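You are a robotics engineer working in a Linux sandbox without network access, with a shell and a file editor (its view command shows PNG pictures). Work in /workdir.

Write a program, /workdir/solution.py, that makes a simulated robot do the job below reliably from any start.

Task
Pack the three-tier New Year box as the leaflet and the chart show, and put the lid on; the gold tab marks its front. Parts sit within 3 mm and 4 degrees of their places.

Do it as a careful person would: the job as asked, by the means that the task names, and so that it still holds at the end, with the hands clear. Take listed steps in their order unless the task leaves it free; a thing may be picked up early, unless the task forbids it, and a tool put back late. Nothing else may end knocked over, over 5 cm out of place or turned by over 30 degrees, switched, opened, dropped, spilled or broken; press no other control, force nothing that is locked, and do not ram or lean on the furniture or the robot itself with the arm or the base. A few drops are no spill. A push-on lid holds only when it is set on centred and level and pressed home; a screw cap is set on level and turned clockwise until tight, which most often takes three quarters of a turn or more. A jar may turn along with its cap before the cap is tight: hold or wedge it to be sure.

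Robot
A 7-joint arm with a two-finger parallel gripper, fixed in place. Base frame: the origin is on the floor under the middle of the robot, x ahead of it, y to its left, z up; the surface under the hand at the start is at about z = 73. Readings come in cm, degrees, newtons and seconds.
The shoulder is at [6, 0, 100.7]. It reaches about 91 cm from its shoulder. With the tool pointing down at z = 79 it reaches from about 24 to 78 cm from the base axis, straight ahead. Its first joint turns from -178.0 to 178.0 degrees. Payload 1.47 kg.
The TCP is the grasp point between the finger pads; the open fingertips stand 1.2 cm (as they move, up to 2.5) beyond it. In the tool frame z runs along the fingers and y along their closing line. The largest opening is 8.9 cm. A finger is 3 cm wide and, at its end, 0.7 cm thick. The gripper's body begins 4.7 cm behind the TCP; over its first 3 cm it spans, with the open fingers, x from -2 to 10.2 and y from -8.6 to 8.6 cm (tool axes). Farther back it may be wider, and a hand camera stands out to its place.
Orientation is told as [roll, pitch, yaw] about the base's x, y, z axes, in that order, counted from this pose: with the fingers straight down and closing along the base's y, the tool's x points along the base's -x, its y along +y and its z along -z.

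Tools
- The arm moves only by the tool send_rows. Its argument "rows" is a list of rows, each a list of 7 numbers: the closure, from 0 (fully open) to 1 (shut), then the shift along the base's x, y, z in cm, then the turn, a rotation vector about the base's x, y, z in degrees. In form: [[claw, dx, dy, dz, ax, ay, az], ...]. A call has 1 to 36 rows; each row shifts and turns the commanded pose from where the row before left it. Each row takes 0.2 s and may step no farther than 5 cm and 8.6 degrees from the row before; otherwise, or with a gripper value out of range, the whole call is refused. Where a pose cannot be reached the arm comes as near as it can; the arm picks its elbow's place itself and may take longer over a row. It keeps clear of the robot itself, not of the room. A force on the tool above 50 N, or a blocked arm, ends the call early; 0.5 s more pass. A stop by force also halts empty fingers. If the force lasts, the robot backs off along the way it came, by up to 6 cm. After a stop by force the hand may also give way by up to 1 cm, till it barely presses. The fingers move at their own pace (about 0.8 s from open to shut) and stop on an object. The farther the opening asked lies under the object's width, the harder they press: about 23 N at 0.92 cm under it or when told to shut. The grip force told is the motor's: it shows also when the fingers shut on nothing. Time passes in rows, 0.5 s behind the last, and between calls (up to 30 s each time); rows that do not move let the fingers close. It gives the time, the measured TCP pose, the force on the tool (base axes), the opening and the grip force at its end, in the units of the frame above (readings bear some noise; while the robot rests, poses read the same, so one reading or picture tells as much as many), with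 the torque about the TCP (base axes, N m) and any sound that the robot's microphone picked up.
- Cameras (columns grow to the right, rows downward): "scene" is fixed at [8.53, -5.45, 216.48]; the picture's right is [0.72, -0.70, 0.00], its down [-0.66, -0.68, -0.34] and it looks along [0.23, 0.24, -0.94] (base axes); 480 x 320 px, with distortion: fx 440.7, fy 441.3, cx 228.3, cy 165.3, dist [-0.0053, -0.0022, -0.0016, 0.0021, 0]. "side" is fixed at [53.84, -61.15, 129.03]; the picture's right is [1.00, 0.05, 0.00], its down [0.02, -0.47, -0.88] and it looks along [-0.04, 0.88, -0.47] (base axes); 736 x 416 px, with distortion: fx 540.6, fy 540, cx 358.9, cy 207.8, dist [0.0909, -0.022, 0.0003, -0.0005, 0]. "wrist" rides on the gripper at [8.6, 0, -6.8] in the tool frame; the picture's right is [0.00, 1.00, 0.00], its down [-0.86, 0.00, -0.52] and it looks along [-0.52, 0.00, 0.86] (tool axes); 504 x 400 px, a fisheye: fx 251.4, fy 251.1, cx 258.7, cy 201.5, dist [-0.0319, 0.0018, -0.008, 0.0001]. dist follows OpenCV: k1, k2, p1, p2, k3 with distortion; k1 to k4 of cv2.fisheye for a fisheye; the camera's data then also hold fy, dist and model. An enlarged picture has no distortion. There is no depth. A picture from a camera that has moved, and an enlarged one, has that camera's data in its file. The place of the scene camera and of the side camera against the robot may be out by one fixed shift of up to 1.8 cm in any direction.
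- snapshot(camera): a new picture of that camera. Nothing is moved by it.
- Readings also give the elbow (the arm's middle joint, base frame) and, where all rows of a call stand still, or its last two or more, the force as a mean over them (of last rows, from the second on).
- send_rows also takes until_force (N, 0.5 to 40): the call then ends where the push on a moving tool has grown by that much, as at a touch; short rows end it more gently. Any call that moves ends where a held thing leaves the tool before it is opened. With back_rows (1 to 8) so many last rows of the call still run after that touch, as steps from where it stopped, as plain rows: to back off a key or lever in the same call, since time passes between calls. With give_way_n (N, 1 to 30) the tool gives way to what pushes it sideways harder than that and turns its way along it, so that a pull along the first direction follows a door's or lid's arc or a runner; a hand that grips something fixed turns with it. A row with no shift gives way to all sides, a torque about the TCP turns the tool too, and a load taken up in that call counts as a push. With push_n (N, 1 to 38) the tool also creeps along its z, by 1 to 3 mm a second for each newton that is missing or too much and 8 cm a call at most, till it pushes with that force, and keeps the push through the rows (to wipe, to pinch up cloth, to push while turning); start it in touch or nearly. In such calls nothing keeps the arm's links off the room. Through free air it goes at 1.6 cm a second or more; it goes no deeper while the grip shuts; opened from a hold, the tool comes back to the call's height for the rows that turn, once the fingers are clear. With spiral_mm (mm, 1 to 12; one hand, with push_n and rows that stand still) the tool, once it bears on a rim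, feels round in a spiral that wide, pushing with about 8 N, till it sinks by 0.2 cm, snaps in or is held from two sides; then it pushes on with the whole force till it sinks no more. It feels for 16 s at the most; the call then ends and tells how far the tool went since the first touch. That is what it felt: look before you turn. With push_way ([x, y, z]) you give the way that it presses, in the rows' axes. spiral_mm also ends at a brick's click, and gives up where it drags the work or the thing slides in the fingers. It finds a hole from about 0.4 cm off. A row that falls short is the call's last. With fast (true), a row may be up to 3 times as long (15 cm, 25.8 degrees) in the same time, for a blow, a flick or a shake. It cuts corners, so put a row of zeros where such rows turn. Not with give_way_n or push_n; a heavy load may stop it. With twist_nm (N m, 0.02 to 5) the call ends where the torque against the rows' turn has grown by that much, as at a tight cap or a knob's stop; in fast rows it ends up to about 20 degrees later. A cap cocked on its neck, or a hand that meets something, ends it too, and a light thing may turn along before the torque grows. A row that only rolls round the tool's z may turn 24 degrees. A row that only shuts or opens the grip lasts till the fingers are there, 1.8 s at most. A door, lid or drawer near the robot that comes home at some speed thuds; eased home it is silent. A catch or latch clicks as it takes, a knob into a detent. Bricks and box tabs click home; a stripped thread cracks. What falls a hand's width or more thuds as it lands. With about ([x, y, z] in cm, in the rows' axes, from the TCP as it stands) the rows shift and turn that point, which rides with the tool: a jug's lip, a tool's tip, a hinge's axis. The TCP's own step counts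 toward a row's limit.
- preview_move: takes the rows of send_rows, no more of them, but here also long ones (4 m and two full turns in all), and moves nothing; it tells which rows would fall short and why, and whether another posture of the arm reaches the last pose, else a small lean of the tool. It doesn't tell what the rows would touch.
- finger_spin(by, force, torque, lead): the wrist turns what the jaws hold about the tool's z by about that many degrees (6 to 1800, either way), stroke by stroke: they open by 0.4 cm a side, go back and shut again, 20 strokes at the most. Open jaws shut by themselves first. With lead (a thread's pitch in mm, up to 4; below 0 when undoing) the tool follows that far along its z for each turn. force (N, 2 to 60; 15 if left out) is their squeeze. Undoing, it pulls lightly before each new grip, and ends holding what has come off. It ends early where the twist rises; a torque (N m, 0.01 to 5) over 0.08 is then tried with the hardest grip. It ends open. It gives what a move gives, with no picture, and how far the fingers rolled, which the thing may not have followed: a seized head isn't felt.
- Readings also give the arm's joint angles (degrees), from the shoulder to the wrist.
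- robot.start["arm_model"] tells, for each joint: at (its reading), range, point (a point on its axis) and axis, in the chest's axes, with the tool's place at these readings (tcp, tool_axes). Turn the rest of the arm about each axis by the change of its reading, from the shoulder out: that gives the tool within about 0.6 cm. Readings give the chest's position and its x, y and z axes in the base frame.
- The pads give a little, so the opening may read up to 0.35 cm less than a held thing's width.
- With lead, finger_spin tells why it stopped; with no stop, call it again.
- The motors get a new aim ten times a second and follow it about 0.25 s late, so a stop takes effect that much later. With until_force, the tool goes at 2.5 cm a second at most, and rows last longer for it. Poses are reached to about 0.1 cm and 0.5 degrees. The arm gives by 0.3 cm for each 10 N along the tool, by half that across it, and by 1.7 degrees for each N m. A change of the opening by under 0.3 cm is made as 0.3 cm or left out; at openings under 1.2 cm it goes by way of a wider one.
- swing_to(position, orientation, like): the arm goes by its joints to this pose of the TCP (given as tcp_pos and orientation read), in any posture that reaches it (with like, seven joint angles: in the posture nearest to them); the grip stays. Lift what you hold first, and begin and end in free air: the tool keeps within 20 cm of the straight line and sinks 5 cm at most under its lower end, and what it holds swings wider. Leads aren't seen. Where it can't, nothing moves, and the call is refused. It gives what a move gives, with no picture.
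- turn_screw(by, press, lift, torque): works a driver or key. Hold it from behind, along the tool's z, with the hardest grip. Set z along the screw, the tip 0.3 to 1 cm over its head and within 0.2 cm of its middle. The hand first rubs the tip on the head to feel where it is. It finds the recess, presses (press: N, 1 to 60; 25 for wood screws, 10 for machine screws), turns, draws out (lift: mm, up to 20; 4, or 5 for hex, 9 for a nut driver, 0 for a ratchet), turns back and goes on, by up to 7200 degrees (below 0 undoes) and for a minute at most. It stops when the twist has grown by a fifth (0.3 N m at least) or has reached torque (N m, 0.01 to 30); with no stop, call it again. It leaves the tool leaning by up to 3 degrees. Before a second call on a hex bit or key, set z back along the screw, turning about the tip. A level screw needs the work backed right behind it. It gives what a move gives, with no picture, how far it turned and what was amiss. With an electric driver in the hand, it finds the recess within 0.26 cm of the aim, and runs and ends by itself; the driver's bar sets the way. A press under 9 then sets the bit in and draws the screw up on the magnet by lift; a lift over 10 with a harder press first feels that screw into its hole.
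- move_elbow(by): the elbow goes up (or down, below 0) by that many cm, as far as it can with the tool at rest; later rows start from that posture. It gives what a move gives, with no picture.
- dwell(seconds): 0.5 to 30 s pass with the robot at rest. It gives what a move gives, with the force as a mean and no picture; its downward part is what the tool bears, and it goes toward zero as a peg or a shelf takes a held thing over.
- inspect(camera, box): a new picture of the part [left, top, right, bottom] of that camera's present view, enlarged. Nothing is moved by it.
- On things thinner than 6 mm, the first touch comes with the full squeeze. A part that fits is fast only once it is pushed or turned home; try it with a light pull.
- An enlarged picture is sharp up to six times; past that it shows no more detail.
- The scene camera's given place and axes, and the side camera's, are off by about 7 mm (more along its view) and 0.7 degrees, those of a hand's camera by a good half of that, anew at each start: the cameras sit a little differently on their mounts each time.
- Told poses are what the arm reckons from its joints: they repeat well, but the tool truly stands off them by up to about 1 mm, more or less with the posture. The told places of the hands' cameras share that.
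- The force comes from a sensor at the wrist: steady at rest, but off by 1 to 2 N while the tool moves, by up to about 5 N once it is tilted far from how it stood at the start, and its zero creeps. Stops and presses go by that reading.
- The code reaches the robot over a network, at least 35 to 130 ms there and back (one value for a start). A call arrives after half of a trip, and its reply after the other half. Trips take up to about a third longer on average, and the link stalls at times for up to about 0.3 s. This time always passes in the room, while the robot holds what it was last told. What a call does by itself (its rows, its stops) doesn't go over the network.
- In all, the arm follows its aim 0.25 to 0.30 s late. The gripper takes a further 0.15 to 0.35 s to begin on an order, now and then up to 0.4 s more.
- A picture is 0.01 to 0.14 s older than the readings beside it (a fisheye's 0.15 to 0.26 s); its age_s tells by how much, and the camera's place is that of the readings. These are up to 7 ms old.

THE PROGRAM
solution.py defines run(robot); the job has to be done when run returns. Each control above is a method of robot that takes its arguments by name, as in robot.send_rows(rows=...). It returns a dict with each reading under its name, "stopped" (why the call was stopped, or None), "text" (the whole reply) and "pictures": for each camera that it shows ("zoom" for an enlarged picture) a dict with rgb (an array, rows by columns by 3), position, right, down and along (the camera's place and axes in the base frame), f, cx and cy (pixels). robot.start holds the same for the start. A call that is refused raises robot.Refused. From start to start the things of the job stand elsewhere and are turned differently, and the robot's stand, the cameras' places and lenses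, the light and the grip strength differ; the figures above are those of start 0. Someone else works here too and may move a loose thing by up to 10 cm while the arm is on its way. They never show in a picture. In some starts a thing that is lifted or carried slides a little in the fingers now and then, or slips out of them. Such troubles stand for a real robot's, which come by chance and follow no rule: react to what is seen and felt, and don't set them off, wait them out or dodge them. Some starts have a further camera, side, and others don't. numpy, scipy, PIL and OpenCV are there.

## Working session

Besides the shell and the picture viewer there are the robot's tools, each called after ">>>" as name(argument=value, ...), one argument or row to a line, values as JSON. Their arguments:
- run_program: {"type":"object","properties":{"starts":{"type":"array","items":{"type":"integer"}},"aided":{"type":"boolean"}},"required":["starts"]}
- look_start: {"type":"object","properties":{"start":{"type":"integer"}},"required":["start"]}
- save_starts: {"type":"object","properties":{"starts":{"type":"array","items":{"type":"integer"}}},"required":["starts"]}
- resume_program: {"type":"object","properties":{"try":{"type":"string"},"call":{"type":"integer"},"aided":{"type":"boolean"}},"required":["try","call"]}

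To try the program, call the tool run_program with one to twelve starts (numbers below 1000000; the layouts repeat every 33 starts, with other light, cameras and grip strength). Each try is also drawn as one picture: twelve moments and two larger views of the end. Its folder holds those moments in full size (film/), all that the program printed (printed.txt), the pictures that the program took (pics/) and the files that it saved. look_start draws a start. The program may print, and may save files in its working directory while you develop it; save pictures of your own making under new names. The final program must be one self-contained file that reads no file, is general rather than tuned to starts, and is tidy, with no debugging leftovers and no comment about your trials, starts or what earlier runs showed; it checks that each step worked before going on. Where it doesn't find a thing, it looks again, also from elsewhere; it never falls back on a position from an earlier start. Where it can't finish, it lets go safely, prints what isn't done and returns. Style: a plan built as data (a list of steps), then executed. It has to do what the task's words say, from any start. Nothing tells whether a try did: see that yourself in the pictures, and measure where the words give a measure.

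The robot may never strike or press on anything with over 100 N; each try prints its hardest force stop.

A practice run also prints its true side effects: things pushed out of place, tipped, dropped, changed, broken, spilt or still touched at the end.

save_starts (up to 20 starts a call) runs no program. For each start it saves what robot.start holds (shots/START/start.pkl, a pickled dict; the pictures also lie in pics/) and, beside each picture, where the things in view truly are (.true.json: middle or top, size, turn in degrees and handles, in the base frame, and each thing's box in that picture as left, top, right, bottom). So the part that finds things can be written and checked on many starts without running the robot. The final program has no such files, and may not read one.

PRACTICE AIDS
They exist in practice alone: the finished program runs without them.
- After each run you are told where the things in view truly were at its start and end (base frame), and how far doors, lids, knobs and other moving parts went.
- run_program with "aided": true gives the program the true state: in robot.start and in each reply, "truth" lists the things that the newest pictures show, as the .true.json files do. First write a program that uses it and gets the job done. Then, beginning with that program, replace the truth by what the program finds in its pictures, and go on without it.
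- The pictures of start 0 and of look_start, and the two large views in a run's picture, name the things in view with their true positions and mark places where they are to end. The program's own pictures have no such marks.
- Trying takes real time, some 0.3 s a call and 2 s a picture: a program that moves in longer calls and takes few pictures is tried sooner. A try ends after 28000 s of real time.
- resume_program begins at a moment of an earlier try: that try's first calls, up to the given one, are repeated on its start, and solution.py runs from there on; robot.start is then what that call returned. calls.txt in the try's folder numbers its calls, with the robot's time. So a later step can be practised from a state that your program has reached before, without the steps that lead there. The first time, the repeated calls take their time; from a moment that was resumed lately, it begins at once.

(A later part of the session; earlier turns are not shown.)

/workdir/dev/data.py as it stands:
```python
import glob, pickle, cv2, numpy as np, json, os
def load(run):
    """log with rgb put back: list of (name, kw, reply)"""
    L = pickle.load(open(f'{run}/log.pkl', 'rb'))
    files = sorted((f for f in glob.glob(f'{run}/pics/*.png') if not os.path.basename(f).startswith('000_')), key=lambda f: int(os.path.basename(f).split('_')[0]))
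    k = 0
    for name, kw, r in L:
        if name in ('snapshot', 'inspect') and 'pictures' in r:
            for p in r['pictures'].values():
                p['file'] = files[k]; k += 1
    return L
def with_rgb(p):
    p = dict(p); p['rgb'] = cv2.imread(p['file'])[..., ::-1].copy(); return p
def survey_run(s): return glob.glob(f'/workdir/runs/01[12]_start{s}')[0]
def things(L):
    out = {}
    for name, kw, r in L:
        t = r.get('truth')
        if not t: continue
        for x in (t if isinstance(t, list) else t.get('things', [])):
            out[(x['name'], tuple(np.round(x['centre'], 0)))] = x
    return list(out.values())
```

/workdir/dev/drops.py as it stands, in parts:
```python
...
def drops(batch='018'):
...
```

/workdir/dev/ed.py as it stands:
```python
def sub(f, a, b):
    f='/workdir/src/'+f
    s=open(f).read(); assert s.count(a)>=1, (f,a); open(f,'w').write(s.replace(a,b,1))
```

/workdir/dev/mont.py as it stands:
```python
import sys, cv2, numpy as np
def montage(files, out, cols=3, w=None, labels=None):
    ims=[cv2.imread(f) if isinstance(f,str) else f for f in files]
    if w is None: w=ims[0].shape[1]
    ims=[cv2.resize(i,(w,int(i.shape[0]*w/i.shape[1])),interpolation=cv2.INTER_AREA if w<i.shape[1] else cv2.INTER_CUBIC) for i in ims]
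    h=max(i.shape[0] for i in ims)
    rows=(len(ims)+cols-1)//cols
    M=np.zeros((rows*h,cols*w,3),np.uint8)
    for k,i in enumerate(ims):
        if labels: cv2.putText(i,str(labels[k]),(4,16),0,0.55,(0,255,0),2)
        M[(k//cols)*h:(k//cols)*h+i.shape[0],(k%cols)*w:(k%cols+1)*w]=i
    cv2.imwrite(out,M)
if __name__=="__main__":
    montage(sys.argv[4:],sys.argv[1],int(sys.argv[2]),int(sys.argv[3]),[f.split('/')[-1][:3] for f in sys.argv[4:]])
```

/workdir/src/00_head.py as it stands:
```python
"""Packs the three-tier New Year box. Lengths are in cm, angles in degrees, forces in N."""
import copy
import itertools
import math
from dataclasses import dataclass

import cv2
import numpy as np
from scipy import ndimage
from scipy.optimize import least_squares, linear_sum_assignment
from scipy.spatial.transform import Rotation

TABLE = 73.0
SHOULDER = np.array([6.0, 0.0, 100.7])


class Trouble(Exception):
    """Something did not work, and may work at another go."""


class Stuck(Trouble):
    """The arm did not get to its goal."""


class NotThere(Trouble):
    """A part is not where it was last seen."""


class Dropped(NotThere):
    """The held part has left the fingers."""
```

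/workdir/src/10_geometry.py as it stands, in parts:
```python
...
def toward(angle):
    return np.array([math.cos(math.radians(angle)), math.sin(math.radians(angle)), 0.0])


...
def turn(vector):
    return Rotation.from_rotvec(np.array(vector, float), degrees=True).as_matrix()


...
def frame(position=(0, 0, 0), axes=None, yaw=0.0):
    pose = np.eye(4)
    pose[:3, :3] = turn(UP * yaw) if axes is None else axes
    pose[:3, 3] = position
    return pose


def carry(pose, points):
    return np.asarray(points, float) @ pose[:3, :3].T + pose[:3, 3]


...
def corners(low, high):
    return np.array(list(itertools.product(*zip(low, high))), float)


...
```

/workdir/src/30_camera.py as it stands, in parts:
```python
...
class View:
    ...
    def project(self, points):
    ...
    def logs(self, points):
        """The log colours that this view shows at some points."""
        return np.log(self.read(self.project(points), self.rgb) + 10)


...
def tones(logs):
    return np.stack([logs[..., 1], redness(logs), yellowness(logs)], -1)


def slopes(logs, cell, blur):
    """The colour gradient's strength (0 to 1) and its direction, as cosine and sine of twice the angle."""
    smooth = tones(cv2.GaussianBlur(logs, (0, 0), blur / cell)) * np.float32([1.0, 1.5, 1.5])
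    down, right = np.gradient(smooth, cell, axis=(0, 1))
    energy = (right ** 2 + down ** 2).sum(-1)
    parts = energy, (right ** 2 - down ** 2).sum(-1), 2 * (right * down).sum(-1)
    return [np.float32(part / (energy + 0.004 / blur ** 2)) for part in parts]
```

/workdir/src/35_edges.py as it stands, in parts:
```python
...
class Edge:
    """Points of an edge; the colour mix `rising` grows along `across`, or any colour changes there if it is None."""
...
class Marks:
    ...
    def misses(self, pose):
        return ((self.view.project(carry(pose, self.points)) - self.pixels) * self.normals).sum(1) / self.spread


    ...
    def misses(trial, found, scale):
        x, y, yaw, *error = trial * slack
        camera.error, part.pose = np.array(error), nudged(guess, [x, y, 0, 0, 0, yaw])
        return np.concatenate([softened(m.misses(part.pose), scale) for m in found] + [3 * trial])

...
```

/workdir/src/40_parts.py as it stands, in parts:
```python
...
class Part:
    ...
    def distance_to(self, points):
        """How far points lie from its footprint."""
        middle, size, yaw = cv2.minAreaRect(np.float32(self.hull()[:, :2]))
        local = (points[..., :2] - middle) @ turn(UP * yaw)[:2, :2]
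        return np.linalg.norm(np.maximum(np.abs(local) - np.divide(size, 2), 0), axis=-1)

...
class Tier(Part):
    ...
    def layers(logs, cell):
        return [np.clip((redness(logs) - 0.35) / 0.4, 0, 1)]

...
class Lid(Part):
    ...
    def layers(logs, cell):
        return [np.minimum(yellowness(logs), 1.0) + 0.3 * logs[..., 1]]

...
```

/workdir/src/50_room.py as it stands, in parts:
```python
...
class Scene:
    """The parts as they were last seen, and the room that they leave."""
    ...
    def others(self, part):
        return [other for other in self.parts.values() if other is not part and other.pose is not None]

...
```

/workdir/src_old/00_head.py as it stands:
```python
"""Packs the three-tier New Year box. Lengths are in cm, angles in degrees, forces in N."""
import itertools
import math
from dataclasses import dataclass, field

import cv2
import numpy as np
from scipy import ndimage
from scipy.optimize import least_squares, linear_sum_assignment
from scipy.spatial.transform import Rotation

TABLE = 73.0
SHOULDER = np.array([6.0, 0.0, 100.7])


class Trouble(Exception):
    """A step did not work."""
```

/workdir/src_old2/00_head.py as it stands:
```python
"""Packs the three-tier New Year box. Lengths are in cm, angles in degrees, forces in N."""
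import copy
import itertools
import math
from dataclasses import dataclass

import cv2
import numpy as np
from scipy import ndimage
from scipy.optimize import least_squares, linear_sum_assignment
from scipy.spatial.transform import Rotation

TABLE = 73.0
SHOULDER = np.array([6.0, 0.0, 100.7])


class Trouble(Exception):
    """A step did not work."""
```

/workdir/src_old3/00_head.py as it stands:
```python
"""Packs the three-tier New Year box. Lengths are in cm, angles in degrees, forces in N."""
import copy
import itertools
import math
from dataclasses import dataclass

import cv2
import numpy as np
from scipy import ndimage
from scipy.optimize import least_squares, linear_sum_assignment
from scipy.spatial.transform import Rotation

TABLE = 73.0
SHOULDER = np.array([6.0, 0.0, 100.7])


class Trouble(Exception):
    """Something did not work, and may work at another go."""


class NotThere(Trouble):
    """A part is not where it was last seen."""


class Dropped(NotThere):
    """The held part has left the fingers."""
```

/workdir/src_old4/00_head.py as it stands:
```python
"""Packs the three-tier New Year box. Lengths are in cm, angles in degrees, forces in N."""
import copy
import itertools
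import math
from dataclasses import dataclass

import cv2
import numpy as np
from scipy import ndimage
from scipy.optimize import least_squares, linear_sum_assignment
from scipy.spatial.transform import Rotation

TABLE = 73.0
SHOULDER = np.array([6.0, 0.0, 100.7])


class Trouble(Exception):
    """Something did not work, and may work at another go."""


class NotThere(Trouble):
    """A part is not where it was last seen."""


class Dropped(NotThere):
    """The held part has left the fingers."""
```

View /workdir/runs/019_start54/pics/000_scene.png

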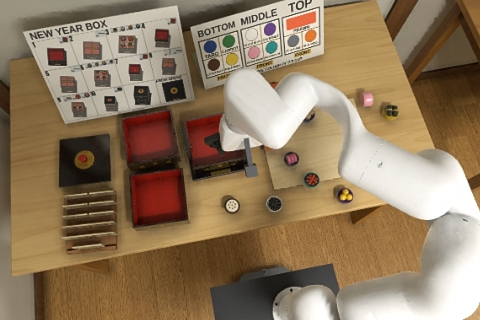

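```bash
cd /workdir/dev && python3 - <<'E'
from data import *
from mont import montage
A=load('/workdir/runs/019_start54'); B=load('/workdir/runs/019_start33')
f=lambda L,k: list(L[k][2]['pictures'].values())[0]['file']
ks=[k for k in range(591,620) if B[k][0] in('snapshot','inspect')][:4]
montage([f(A,78),f(A,128)]+[f(B,k) for k in ks],'/workdir/view/m.png',6,300,[78,128]+ks)
E
grep -A8 "egg roll slipped" ../runs/019_start33/printed.txt | cut -c1-140
```

```text
egg roll: the egg roll slipped out of the fingers
   [596] measure Cup : at [56.63 -6.52 76.7 ] yaw 0.0 tilt 0.0 d [ 0.23 -0.68  0.6 ] sup 0.46
   [598] measure Cup : at [37.23  9.9  75.6 ] yaw 0.0 tilt 0.0 d [-0.42 -0.76 -0.5 ] sup 0.19
   [600] measure Cup : at [64.   29.49 76.62] yaw 0.0 tilt 0.0 d [0.1  0.08 0.52] sup 0.19
   [602] measure Cup : at [38.44  8.46 76.65] yaw 0.0 tilt 0.0 d [-2.21  0.06  0.55] sup 0.17
   [604] measure Cup : at [31.81 21.22 76.65] yaw 0.0 tilt 0.0 d [-0.34  2.06  0.55] sup 0.13
   [606] measure Cup : at [31.47  4.2  76.16] yaw 2.3 tilt 24.0 d [-0.43 -0.46  0.06] sup 0.21
   [608] measure Cup : at [39.08  2.73 76.56] yaw 0.0 tilt 0.0 d [-0.32  2.07  0.46] sup 0.13
   [610] measure Cup : at [27.94 19.1  75.63] yaw 0.0 tilt 0.0 d [ 0.54  0.19 -0.47] sup 0.24
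```

View /workdir/view/m.png

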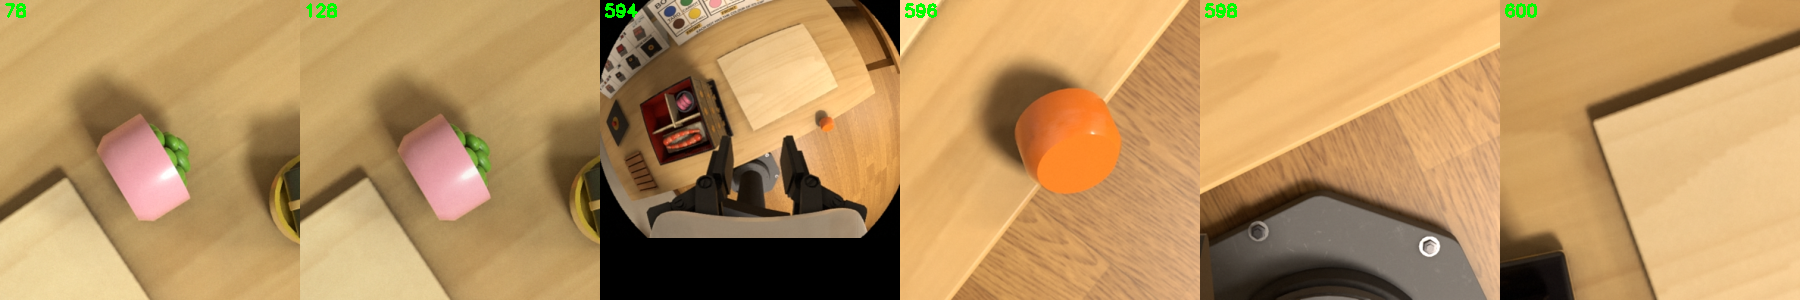

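```bash
cd /workdir && cat > src/37_search.py <<'E'
# ---------------------------------------------------------------- searching in any attitude


class Wire:
    """Points along the edges of a convex body, with the two faces that meet at each."""

    def __init__(self, vertices, spacing=0.7):
        hull, rows = ConvexHull(vertices), []
        for face, other in itertools.combinations(range(len(hull.simplices)), 2):
            ends = hull.points[np.intersect1d(hull.simplices[face], hull.simplices[other])]
            first, second = hull.equations[[face, other], :3]
            if len(ends) == 2 and first @ second < 0.999:
                length = np.linalg.norm(ends[1] - ends[0])
                count = math.ceil(length / spacing)
                rows += [(ends[0] + (ends[1] - ends[0]) * (k + 0.5) / count, (ends[1] - ends[0]) / length, first, second)
                         for k in range(count)]
        self.points, self.along, *self.faces = np.moveaxis(np.array(rows), 1, 0)
        self.sharp = (self.faces[0] * self.faces[1]).sum(1) < 0.6

    def shown(self, eyes):
        """Which points lie on the outline or on a sharp edge in sight, for each eye."""
        first, second = (eyes @ normals.T > (self.points * normals).sum(1) for normals in self.faces)
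        return (first != second) | (self.sharp & first)

    def edges(self, eye):
        shown = self.shown(eye)
        return [Edge(self.points[shown], self.along[shown], -sum(self.faces)[shown])]


class Evidence:
    """How strongly, and in which direction, a view shows an edge at each pixel; blurred so as to tell of near misses."""

    def __init__(self, view, middle):
        self.view, self.cell = view, np.linalg.norm(view.eye - middle) / view.focus[0]
        self.sharp = np.dstack(slopes(np.log(view.rgb + 10), self.cell, 0.07)[1:]) * np.float32(view.clear[..., None])

    def blur(self, by):
        field = cv2.GaussianBlur(self.sharp, (0, 0), by / self.cell) * (1 + by / 0.15)
        field = field[..., 0] + 1j * field[..., 1]
        self.field = np.pad((field / np.maximum(np.abs(field), 1))[1:-1, 1:-1], 1)

    def scores(self, wire, poses, every):
        """How well each of many poses lays a wire on the edges, going by every so many of its points."""
        axes, origins = poses[:, :3, :3], poses[:, :3, 3]
        shown = wire.shown(np.einsum("nij,ni->nj", axes, self.view.eye - origins))[:, ::every]
        points = wire.points[::every] @ axes.transpose(0, 2, 1) + origins[:, None]
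        pixels = self.view.project(points)
        along = (self.view.project(points + 0.05 * wire.along[::every] @ axes.transpose(0, 2, 1)) - pixels) @ (1, 1j)
        columns, rows = np.moveaxis(pixels.round().astype(int).clip(0, np.array(self.field.shape[::-1]) - 1), -1, 0)
        agreement = -(self.field[rows, columns] * np.conj(along) / (along + 1e-9)).real
        return (agreement * shown).sum(1) / (shown.sum(1) + 1)


def jiggled(poses, shift, angle, random):
    """Poses shifted and turned at random by about so much."""
    poses = poses.copy()
    poses[:, :3, :3] = turn(random.normal(0, angle, (len(poses), 3))) @ poses[:, :3, :3]
    poses[:, :3, 3] += random.normal(0, shift, (len(poses), 3))
    return poses


def likeliest(wire, views, poses, random, count=12):
    """Breeds some poses toward the edges in the views, and gives the best few that differ."""
    evidence = [Evidence(view, poses[:, :3, 3].mean(0)) for view in views]
    size = np.linalg.norm(np.ptp(wire.points, axis=0)) / 2

    def rated(poses, every):
        return np.concatenate([sum(e.scores(wire, chunk, every) for e in evidence) for chunk in np.array_split(poses, 40)])

    for keep, blur, every in ((4000, 0.4, 7), (1500, 0.35, 3), (600, 0.25, 2), (300, 0.18, 2), (150, 0.12, 1), (80, 0.08, 1)):
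        for one in evidence:
            one.blur(blur)
        scores = rated(poses, every)
        order = np.argsort(-scores)[:keep]
        poses, scores = poses[order], scores[order]
        for _ in range(16):
            trials = jiggled(poses, 0.6 * blur, 60 * blur / size * random.choice((0.5, 1, 3)), random)
            better = (new := rated(trials, every)) > scores
            poses[better], scores[better] = trials[better], new[better]
    best = []
    for pose in poses[np.argsort(-scores)]:
        if all(np.abs(carry(pose, wire.points) - carry(other, wire.points)).max() > 0.8 for other in best):
            best.append(pose)
    return best[:count]
E
sed -i 's/^from scipy.spatial.transform import Rotation/from scipy.spatial import ConvexHull\nfrom scipy.spatial.transform import Rotation/' src/00_head.py
cat > dev/t40.py <<'E'
from drops import *
import time
cv2.setNumThreads(1)
KIND={k.__name__:k for k in (Tier,BottomTier,Lid,Rack,Tray,Cup,Divider,CrossDivider,ShortDivider)}
def scene_of(d):
    sc=Scene(); sc.parts={n:KIND[k](n,p) for n,(k,p) in d['parts'].items()}; return sc
ring=lambda r,z:[toward(a)*r+UP*z for a in range(0,360,15)]
WIRES={'Cup':Wire(ring(2.3,0)+ring(2.3,-1.95)+ring(1.85,-2.65))}
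for k in (Divider,CrossDivider,ShortDivider): WIRES[k.__name__]=Wire(corners(*k.blocks[0]))
ST={'Cup':[(0,0,0),(90,0,0),(135,0,0),(180,0,0)],'Divider':[(0,0,0),(90,0,0),(90,0,0),(90,0,0)]}
class M:
    slack=0.03
    def __init__(s,w): s.edges=w.edges
def sample(kind,sc,middle,reach,n,random):
    w=WIRES[kind]; st=turn(np.array(ST['Cup' if kind=='Cup' else 'Divider'],float))
    poses=np.tile(np.eye(4),(n,1,1))
    tilt=random.normal(0,18,(n,3))*(random.random((n,1))<0.6)
    poses[:,:3,:3]=turn(tilt)@turn(UP*random.uniform(0,360,(n,1)))@st[random.integers(len(st),size=n)]
    mid=w.points.mean(0); spots=middle+random.normal(0,reach/2,(n,3))
    top=np.max([np.where(p.distance_to(spots)<5,p.hull()[:,2].max(),TABLE+1) for p in sc.others(None)],axis=0)
    low=((w.points[::3]-mid)@poses[:,2,:3].T).min(0)
    spots[:,2]=TABLE+(top-TABLE)*random.uniform(-0.3,1,n).clip(0)-low
    poses[:,:3,3]=spots-poses[:,:3,:3]@mid
    return poses
if __name__=='__main__':
    D=[d for d in drops() if sys.argv[1] in d['kind']]; D=D[int(sys.argv[2])::2]; out=[]
    for d in D:
        if d['run']=='37' and d['call']==147: continue
        t0=time.time(); random=np.random.default_rng(1); sc=scene_of(d); w=WIRES[d['kind']]; views=d['views']
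        poses=sample(d['kind'],sc,d['pose'][:3,3],10,150000,random); mid=w.points.mean(0)
        same=[p for p in sc.others(None) if isinstance(p,Cup if d['kind']=='Cup' else Divider)]
        def free(P): 
            c=P[:,:3,3]+P[:,:3,:3]@mid; return np.all([np.linalg.norm(c-p.hull().mean(0),axis=1)>(3.2 if d['kind']=='Cup' else 1.2) for p in same]+[c[:,0]<1e9],axis=0)
        best=np.array(likeliest(w,views,poses[free(poses)],random)); best=best[free(best)]; t1=time.time()
        F=sorted((fit(M(w),views,g,(0.4,0.4,0.4,6,6,6),(0.25,0.15,0.1)) for g in best),key=lambda f:-f[1])
        key='divider' if 'Div' in d['kind'] else d['name'].split()[0]
        T=[x for x in d['truth'] if key in x['name']]
        c=lambda P: carry(P,KIND[d['kind']]('').hull(pose=frame()).mean(0))
        if not F: print(d['run'],d['call'],'none'); continue
        P=F[0][0]; t=min(T,key=lambda x:np.linalg.norm(x['centre']-c(P)),default=None)
        print(d['run'],d['call'],'%.0f+%.0fs'%(t1-t0,time.time()-t1),np.round(c(P),1),'tilt %.0f'%np.degrees(np.arccos(P[2,2])),'sup',np.round([f[1] for f in F[:4]],2),'truth',t and (t['centre'],t['tilt']),flush=True)
        out.append((d['run'],d['call'],P,F[0][1]))
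    pickle.dump(out,open(f'/tmp/t40_{sys.argv[1]}{sys.argv[2]}.pkl','wb'))
E
cd dev; export OMP_NUM_THREADS=1 OPENBLAS_NUM_THREADS=1; (python3 t40.py Divider 0 > /tmp/a.txt 2>&1 &  python3 t40.py Divider 1 > /tmp/b.txt 2>&1; wait); cat /tmp/a.txt /tmp/b.txt
```

```text
35 101 4+1s [27.4 49.9 76.9] tilt 7 sup [0.84 0.83 0.81 0.81] truth ([15.5, 61.0, 76.2], 93)
37 83 4+1s [51.1 22.7 73.4] tilt 88 sup [0.91 0.89 0.89 0.89] truth ([51.1, 22.7, 73.2], 90)
41 107 4+0s [41.2 38.7 78. ] tilt 21 sup [0.77 0.77 0.77 0.76] truth ([34.7, 41.9, 77.8], 78)
41 456 4+1s [41.1 39.4 73.4] tilt 7 sup [0.68 0.62 0.61 0.57] truth ([46.7, 32.5, 76.9], 0)
47 87 4+1s [54.7 26.  76.9] tilt 7 sup [0.87 0.85 0.84 0.83] truth ([46.6, 29.0, 73.2], 90)
50 270 4+0s [61.   4.6 84.7] tilt 22 sup [0.93 0.92 0.85 0.82] truth ([60.8, 4.5, 84.6], 158)
53 112 4+1s [50.3 -3.6 76.9] tilt 4 sup [0.83 0.79 0.78 0.74] truth ([50.2, -10.9, 76.9], 0)
53 441 4+1s [43.4 28.  74.7] tilt 91 sup [0.87 0.87 0.87 0.86] truth ([32.9, 28.3, 75.6], 180)
55 101 4+0s [24.1 46.3 77.1] tilt 5 sup [0.8  0.77 0.75 0.74] truth ([32.6, 41.6, 73.9], 69)
55 717 4+0s [40.1 33.3 84.9] tilt 4 sup [0.96 0.96 0.76 0.76] truth ([40.1, 33.4, 84.8], 176)
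35 278 4+1s [43.  54.6 77.1] tilt 7 sup [0.86 0.81 0.74 0.73] truth ([37.4, 54.5, 77.5], 90)
37 97 4+0s [51.1 22.7 73.2] tilt 92 sup [0.9  0.89 0.89 0.89] truth ([51.1, 22.7, 73.2], 90)
41 280 4+1s [34.7 42.9 77.6] tilt 81 sup [0.91 0.79 0.79 0.75] truth ([34.7, 43.0, 77.5], 79)
43 448 4+0s [22.4 53.8 74.2] tilt 88 sup [0.96 0.96 0.96 0.96] truth ([22.3, 53.7, 74.1], 90)
50 256 4+1s [53.5 48.5 75. ] tilt 93 sup [0.84 0.84 0.83 0.82] truth ([52.2, 46.2, 75.6], 0)
50 952 3+0s [47.8 28.1 74.9] tilt 1 sup [0.93 0.93 0.67 0.65] truth ([47.8, 27.9, 74.8], 180)
53 257 4+1s [43.5 28.2 74.2] tilt 104 sup [0.82 0.77 0.77 0.76] truth ([41.9, 28.1, 75.6], 0)
53 455 3+1s [37.4 31.2 74.8] tilt 84 sup [0.81 0.73 0.7  0.65] truth ([32.9, 28.3, 75.6], 180)
55 701 4+1s [10.3 55.7 76.7] tilt 0 sup [0.96 0.96 0.78 0.71] truth ([10.3, 55.7, 76.6], 0)
55 1859 4+1s [ 8.2 54.9 74.1] tilt 76 sup [0.74 0.72 0.69 0.69] truth ([7.1, 53.9, 75.6], 9)
```

```bash
cd /workdir/dev && cat > t41.py <<'E'
from t40 import *
np.set_printoptions(precision=2,suppress=True,linewidth=200)
TD={('35',101):(15.5,61,76.2),('35',278):(37.4,54.5,77.5),('37',83):(51.1,22.7,73.2),('37',97):(46.1,29.7,77.6),('41',107):(34.7,41.9,77.8),('41',280):(35.3,29.8,74.1),('41',456):(30.9,43.6,74.8),('43',448):(22.3,53.7,74.1),('47',87):(46.6,29,73.2),('50',256):(52.2,46.2,75.6),('50',270):(60.8,4.5,84.6),('50',952):(47.8,27.9,74.8),('53',112):(54.3,9.1,76.6),('53',257):(46.8,17.6,73.2),('53',441):(45.1,17,73.6),('53',455):(32.9,28.3,75.6),('55',101):(32.6,41.6,73.9),('55',701):(10.3,55.7,76.6),('55',717):(40.1,33.4,84.8),('55',1859):(7.1,53.9,75.6)}
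def wood_of(views):
    t=np.concatenate([tones(np.log(v.rgb+10))[::8,::8][v.clear[::8,::8]] for v in views])
    t=t[(t[:,1]<0.5)&(t[:,2]>0.15)]
    return np.median(t[t[:,0]>np.median(t[:,0])],axis=0)
if __name__=='__main__':
  for d in drops():
    k=(d['run'],d['call'])
    if k not in TD: continue
    t=[x for x in d['truth'] if np.linalg.norm(np.subtract(x['centre'],TD[k]))<0.3][0]
    pts=np.array([TD[k]+toward(t['yaw'])*s for s in (-3,-2,2,3)]); w=wood_of(d['views']); rack=d['parts']['rack'][1]
    print(k,'wood',w,'div',*[np.median(tones(v.logs(pts[None]))[0],0)-w for v in d['views']],'rack',np.median(tones(d['views'][1].logs(carry(rack,[[(x,y,-2.4) for x in (-5,0,5) for y in (-3,0,3,6)]])))[0],0)-w)
E
python3 t41.py
```

```text
('35', 101) wood [4.79 0.19 0.41] div [ 0.2  -0.06 -0.05] [ 0.3  -0.06 -0.06] [ 0.22 -0.05 -0.07] rack [-1.06 -0.06 -0.07]
('35', 278) wood [4.84 0.19 0.42] div [-0.15 -0.02 -0.06] [-0.07 -0.02 -0.07] [-0.05 -0.03 -0.09] rack [-2.53 -0.19 -0.42]
('37', 83) wood [4.68 0.23 0.45] div [-0.39 -0.   -0.  ] [-0.75 -0.01 -0.01] [-0.69  0.01 -0.02] rack [-2.38 -0.23 -0.45]
('37', 97) wood [4.77 0.23 0.44] div [ 0.33 -0.07 -0.1 ] [ 0.34 -0.07 -0.11] [ 0.36 -0.06 -0.11] rack [-1.    0.18  0.11]
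('41', 107) wood [5.09 0.2  0.41] div [-0.3  -0.01 -0.03] [-0.2  -0.01 -0.03] [-0.27 -0.01 -0.05] rack [-2.79 -0.2  -0.41]
('41', 280) wood [5.08 0.2  0.38] div [-1.32 -0.02 -0.26] [-0.24 -0.02 -0.04] [-0.34 -0.02 -0.01] rack [-2.77 -0.2  -0.38]
('41', 456) wood [4.88 0.22 0.45] div [-0.02 -0.02 -0.04] [ 0.09 -0.03 -0.06] [-0.64  0.07  0.12] rack [-2.57 -0.22 -0.45]
('43', 448) wood [4.66 0.31 0.51] div [ 0.16 -0.05 -0.02] [ 0.15 -0.05  0.01] [ 0.06 -0.05 -0.01] rack [-1.48 -0.09 -0.25]
('47', 87) wood [4.69 0.17 0.42] div [ 0.25 -0.07 -0.08] [ 0.37 -0.08 -0.11] [ 0.34 -0.07 -0.11] rack [-0.93  0.2   0.13]
('50', 256) wood [4.74 0.24 0.46] div [-0.66  0.03  0.05] [-0.28 -0.1  -0.15] [-0.15 -0.09 -0.13] rack [-1.14  0.21  0.18]
('50', 270) wood [4.74 0.23 0.44] div [ 0.02  0.03 -0.07] [ 0.67 -0.11 -0.16] [-0.82  0.3   0.1 ] rack [-2.44 -0.23 -0.44]
('50', 952) wood [4.91 0.22 0.45] div [ 0.09 -0.07 -0.12] [ 0.13 -0.05 -0.08] [ 0.24 -0.1  -0.15] rack [-2.61 -0.22 -0.45]
('53', 112) wood [5.01 0.12 0.28] div [0.03 0.03 0.05] [-0.08  0.02  0.03] [-0.2   0.02  0.04] rack [-2.71 -0.12 -0.28]
('53', 257) wood [4.9  0.14 0.31] div [ 0.31 -0.07 -0.11] [ 0.2  -0.09 -0.13] [ 0.29 -0.08 -0.12] rack [-0.88  0.2   0.17]
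('53', 441) wood [4.85 0.16 0.34] div [ 0.02 -0.04 -0.06] [ 0.03 -0.03 -0.05] [ 0.12 -0.05 -0.09] rack [-0.35  0.16  0.01]
('53', 455) wood [5.13 0.13 0.32] div [-0.8   0.1   0.11] [ 0.21 -0.09 -0.16] [ 0.14 -0.05 -0.13] rack [-0.55  0.17  0.04]
('55', 101) wood [4.67 0.2  0.42] div [-0.24 -0.03 -0.02] [-0.39 -0.03 -0.02] [-0.2  -0.03 -0.02] rack [-2.37 -0.2  -0.42]
('55', 701) wood [4.82 0.23 0.53] div [-0.42 -0.04 -0.14] [-0.13 -0.06 -0.13] [ 0.18 -0.07 -0.13] rack [-0.5   0.17  0.04]
('55', 717) wood [4.9  0.21 0.48] div [ 0.01 -0.04 -0.09] [-0.27  0.04 -0.04] [-0.26  0.04 -0.03] rack [-2.6  -0.21 -0.48]
('55', 1859) wood [4.89 0.22 0.51] div [-0.66 -0.02 -0.02] [-0.14 -0.02 -0.06] [-0.08 -0.04 -0.08] rack [-0.35  0.16  0.07]
```

```bash
cd /workdir/dev && python3 - <<'E'
from ed import sub
f='37_search.py'
sub(f,'''    """Points along the edges of a convex body, with the two faces that meet at each."""

    def __init__(self, vertices, spacing=0.7):''','''    """Points along the edges of a convex body, each with the two faces that meet there and a point just inside."""

    def __init__(self, vertices, inset, spacing=0.7):''')
sub(f,'''        self.sharp = (self.faces[0]''','''        self.middle, half = (hull.max_bound + hull.min_bound) / 2, (hull.max_bound - hull.min_bound) / 2
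        self.inner = self.middle + (self.points - self.middle) * np.maximum(1 - inset / half, 0)
        self.sharp = (self.faces[0]''')
s=open('/workdir/src/'+f).read()
a=s.index('class Evidence'); b=s.index('def jiggled')
s=s[:a]+'''class Evidence:
    """The edges that a view shows, and how like a part's its colours are; both blurred so as to tell of near misses."""

    def __init__(self, view, middle, likeness):
        logs = np.log(view.rgb + 10)
        self.view, self.cell = view, np.linalg.norm(view.eye - middle) / view.focus[0]
        self.layers = np.dstack(slopes(logs, self.cell, 0.07)[1:] + [likeness(tones(cv2.blur(logs, (3, 3))))]).astype(np.float32)
        self.layers[~view.clear] = 0

    def blur(self, by):
        cosine, sine, like = np.moveaxis(np.pad(cv2.GaussianBlur(self.layers, (0, 0), by / self.cell), ((1, 1), (1, 1), (0, 0))), -1, 0)
        edges = (cosine + 1j * sine) * (1 + by / 0.15)
        self.edges, self.like = edges / np.maximum(np.abs(edges), 1), like

    def read(self, layer, pixels):
        columns, rows = np.moveaxis((pixels + 1.5).astype(int).clip(0, np.array(layer.shape[::-1]) - 1), -1, 0)
        return layer[rows, columns]

    def scores(self, wire, poses, every):
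        """How well each of many poses lays a wire on the picture, going by every so many of its points."""
        axes, origins = poses[:, :3, :3], poses[:, :3, 3]
        shown = wire.shown(np.einsum("nij,ni->nj", axes, self.view.eye - origins))[:, ::every]
        pixels, ahead, inner = (self.view.project(points[::every] @ axes.transpose(0, 2, 1) + origins[:, None])
                                for points in (wire.points, wire.points + 0.05 * wire.along, wire.inner))
        along = (ahead - pixels) @ (1, 1j)
        agreement = -(self.read(self.edges, pixels) * np.conj(along) / (along + 1e-9)).real
        return (agreement * (0.15 + 0.85 * self.read(self.like, inner)) * shown).sum(1) / (shown.sum(1) + 1)


'''+s[b:]
s=s.replace('def likeliest(wire, views, poses, random, count=12):','def likeliest(wire, likeness, views, poses, random, count=12):').replace('poses[:, :3, 3].mean(0))','poses[:, :3, 3].mean(0), likeness)')
s=s.replace('''    for pose in poses[np.argsort(-scores)]:
        if all(np.abs(carry(pose, wire.points) - carry(other, wire.points)).max() > 0.8 for other in best):
            best.append(pose)
''','''    for index in np.argsort(-scores):
        if all(np.abs(carry(poses[index], wire.points) - carry(other, wire.points)).max() > 0.8 for _, other in best):
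            best.append((scores[index] / len(views), poses[index]))
''')
open('/workdir/src/'+f,'w').write(s)
s=open('t40.py').read()
s=s.replace('ring(1.85,-2.65))','ring(1.85,-2.65),0.15)').replace('Wire(corners(*k.blocks[0]))','Wire(corners(*k.blocks[0]),0.5)')
s=s.replace("best=np.array(likeliest(w,views,poses[free(poses)],random)); best=best[free(best)]; t1=time.time()","best=likeliest(w,like(d,wood_of(views)),views,poses[free(poses)],random); best=[b for b in best if free(b[1][None])[0]]; t1=time.time()")
s=s.replace("F=sorted((fit(M(w),views,g,(0.4,0.4,0.4,6,6,6),(0.25,0.15,0.1)) for g in best),key=lambda f:-f[1])","F=[fit(M(w),views,g,(0.3,0.3,0.3,4,4,4),(0.15,0.1)) for _,g in best[:1]]")
s=s.replace("'sup',np.round([f[1] for f in F[:4]],2)","'sup %.2f'%F[0][1],np.round([f[0] for f in best[:5]],2)")
s=s.replace("if __name__","""def wood_of(views):
    t=np.concatenate([tones(np.log(v.rgb+10))[::8,::8][v.clear[::8,::8]] for v in views])
    t=t[(t[:,1]<0.5)&(t[:,2]>0.15)]
    return np.median(t[t[:,0]>np.median(t[:,0])],axis=0)
def like(d,wood):
    if d['kind']=='Cup': own,spread=Cup.foods[d['name']][3:],(1.0,0.3,0.4)
    else: own,spread=(-0.1,-0.03,-0.06),(1.3,0.14,0.25)
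    return lambda t: np.exp(-(((t-wood-own)/spread)**2).sum(-1))
if __name__""")
open('t40.py','w').write(s)
E
export OMP_NUM_THREADS=1 OPENBLAS_NUM_THREADS=1; (python3 t40.py Divider 0 > /tmp/a.txt 2>&1 &  python3 t40.py Divider 1 > /tmp/b.txt 2>&1; wait); cat /tmp/a.txt /tmp/b.txt;  (python3 t40.py Cup 0 > /tmp/a.txt 2>&1 &  python3 t40.py Cup 1 > /tmp/b.txt 2>&1; wait); cat /tmp/a.txt /tmp/b.txt
```

```text
35 101 5+0s [29.1 39.7 77.2] tilt 147 sup 0.62 [0.36 0.35 0.34 0.34 0.34] truth ([44.6, 39.9, 76.9], 0)
37 83 5+0s [51.1 22.7 73.3] tilt 92 sup 0.91 [0.75 0.73 0.66 0.63 0.63] truth ([51.1, 22.7, 73.2], 90)
41 107 5+0s [46.4 32.7 76.3] tilt 7 sup 0.64 [0.51 0.51] truth ([46.7, 32.5, 76.9], 0)
41 456 5+0s [30.8 43.6 74.8] tilt 3 sup 0.91 [0.47 0.47 0.45 0.45 0.41] truth ([30.9, 43.6, 74.8], 0)
47 87 5+0s [46.6 28.9 73.3] tilt 94 sup 0.81 [0.73 0.72 0.67 0.67 0.65] truth ([46.6, 29.0, 73.2], 90)
50 270 5+0s [61.   4.6 84.7] tilt 22 sup 0.92 [0.48 0.46 0.41 0.41 0.41] truth ([60.8, 4.5, 84.6], 158)
53 112 5+0s [54.3  9.1 76.8] tilt 65 sup 0.78 [0.66 0.55 0.5  0.48 0.47] truth ([54.3, 9.1, 76.6], 65)
53 441 5+0s [45.1 17.1 73.6] tilt 89 sup 0.90 [0.62 0.61 0.59 0.58 0.58] truth ([45.1, 17.0, 73.6], 90)
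55 101 5+0s [32.6 41.6 74.1] tilt 69 sup 0.73 [0.66 0.65 0.63 0.59 0.58] truth ([32.6, 41.6, 73.9], 69)
55 717 5+0s [40.1 33.3 84.9] tilt 4 sup 0.96 [0.67 0.67 0.55 0.53 0.52] truth ([40.1, 33.4, 84.8], 176)
35 278 5+0s [37.5 54.6 77.7] tilt 90 sup 0.91 [0.81 0.61 0.58 0.56 0.56] truth ([37.4, 54.5, 77.5], 90)
37 97 5+0s [46.1 29.7 77.7] tilt 81 sup 0.87 [0.7  0.69 0.63 0.63 0.62] truth ([46.1, 29.7, 77.6], 99)
41 280 5+0s [34.7 42.9 77.6] tilt 100 sup 0.91 [0.79 0.77 0.56 0.56 0.53] truth ([34.7, 43.0, 77.5], 79)
43 448 5+0s [22.4 53.8 74.2] tilt 93 sup 0.96 [0.86 0.86 0.81 0.77 0.76] truth ([22.3, 53.7, 74.1], 90)
50 256 5+0s [52.3 46.4 75.8] tilt 2 sup 0.88 [0.58 0.52 0.51 0.51 0.51] truth ([52.2, 46.2, 75.6], 0)
50 952 4+0s [47.8 28.1 74.9] tilt 1 sup 0.93 [0.47 0.45 0.43 0.43 0.42] truth ([47.8, 27.9, 74.8], 180)
53 257 5+0s [54.3  9.2 76.4] tilt 109 sup 0.76 [0.6  0.59 0.57 0.57 0.56] truth ([54.3, 9.1, 76.6], 65)
53 455 4+0s [32.9 28.3 75.7] tilt 1 sup 0.88 [0.53 0.52 0.52 0.51 0.48] truth ([32.9, 28.3, 75.6], 180)
55 701 5+0s [10.3 55.7 76.7] tilt 0 sup 0.95 [0.65 0.65 0.61 0.58 0.57] truth ([10.3, 55.7, 76.6], 0)
55 1859 5+0s [10.4 55.7 76.8] tilt 0 sup 0.91 [0.65 0.63 0.63 0.63 0.59] truth ([10.3, 55.7, 76.6], 0)
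35 441 7+0s [51.4 29.5 75.3] tilt 19 sup 0.78 [0.36 0.35 0.35 0.35 0.35] truth None
41 163 8+0s [56.9 27.3 75.7] tilt 152 sup 0.82 [0.43 0.42 0.42 0.42 0.42] truth ([57.0, 27.2, 75.6], 150)
41 234 8+0s [70.8 32.5 75.3] tilt 15 sup 0.71 [0.52 0.52 0.52 0.51 0.51] truth None
43 161 7+0s [37.4 38.6 73.6] tilt 12 sup 0.58 [0.37 0.37 0.37 0.37 0.37] truth ([36.8, 37.7, 76.9], 0)
43 420 7+0s [42.2 33.4 82.4] tilt 20 sup 0.73 [0.2  0.2  0.2  0.2  0.19] truth None
43 525 7+0s [61.7  5.1 76. ] tilt 4 sup 0.85 [0.58 0.57 0.57 0.57 0.57] truth None
50 131 7+0s [49.6 -8.  75.9] tilt 4 sup 0.90 [0.46 0.46 0.45 0.45 0.45] truth ([49.4, -8.1, 75.8], 0)
50 847 7+0s [43.4  5.3 75. ] tilt 7 sup 0.88 [0.47 0.46 0.46 0.46 0.46] truth ([43.3, 5.2, 74.8], 0)
53 132 7+0s [ 42.2 -24.8  75.9] tilt 3 sup 0.89 [0.5  0.49 0.49 0.49 0.49] truth ([42.1, -24.8, 75.8], 0)
53 479 7+0s [ 71.2 -38.7  76. ] tilt 112 sup 0.60 [0.31 0.31 0.29 0.29 0.29] truth None
55 136 7+0s [55.  21.6 75.8] tilt 1 sup 0.98 [0.27 0.27 0.27 0.27 0.26] truth ([54.9, 21.5, 75.8], 0)
55 1389 7+0s [42.4 31.9 82.7] tilt 136 sup 0.87 [0.38 0.37 0.37 0.37 0.37] truth None
55 1919 7+0s [59.   3.2 75.9] tilt 0 sup 0.91 [0.61 0.61 0.61 0.61 0.61] truth None
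37 116 7+0s [ 61.8 -22.2  75.7] tilt 0 sup 0.94 [0.5  0.49 0.49 0.49 0.49] truth ([61.8, -22.3, 75.8], 0)
37 165 8+0s [51.3  6.9 78.7] tilt 87 sup 0.50 [0.33 0.31 0.3  0.29 0.29] truth ([51.6, 7.4, 77.4], 90)
41 182 7+0s [32.5 29.5 75.3] tilt 91 sup 0.64 [0.3  0.27 0.26 0.26 0.25] truth ([31.8, 28.7, 75.3], 90)
41 710 7+0s [31.9 18.3 74.8] tilt 4 sup 0.84 [0.4  0.4  0.39 0.39 0.39] truth None
43 219 7+0s [61.9  9.6 76. ] tilt 179 sup 0.75 [0.43 0.43 0.42 0.41 0.4 ] truth ([61.9, 9.5, 75.8], 180)
43 504 7+0s [38.4 39.8 87.5] tilt 1 sup 0.87 [0.43 0.42 0.42 0.42 0.42] truth None
47 164 7+0s [51.2 -8.6 77.3] tilt 4 sup 0.59 [0.39 0.38 0.38 0.38 0.38] truth ([51.2, -8.6, 77.2], 136)
50 150 7+0s [ 59.  -34.3  75.8] tilt 2 sup 0.88 [0.48 0.48 0.48 0.47 0.47] truth ([58.8, -34.4, 75.8], 0)
50 970 7+0s [75.1  2.6 75. ] tilt 2 sup 0.90 [0.42 0.42 0.42 0.42 0.42] truth None
53 413 7+0s [ 47.1 -22.6  76. ] tilt 10 sup 0.74 [0.42 0.42 0.42 0.41 0.41] truth None
53 498 7+0s [ 46.9 -13.8  88.9] tilt 6 sup 0.97 [0.52 0.52 0.52 0.52 0.52] truth None
55 174 7+0s [40.1 29.8 77.1] tilt 7 sup 0.80 [0.68 0.68 0.68 0.68 0.67] truth ([40.0, 29.7, 76.9], 0)
55 1791 6+0s [57.1 30.1 75.9] tilt 21 sup 0.76 [0.29 0.28 0.28 0.28 0.28] truth None
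```

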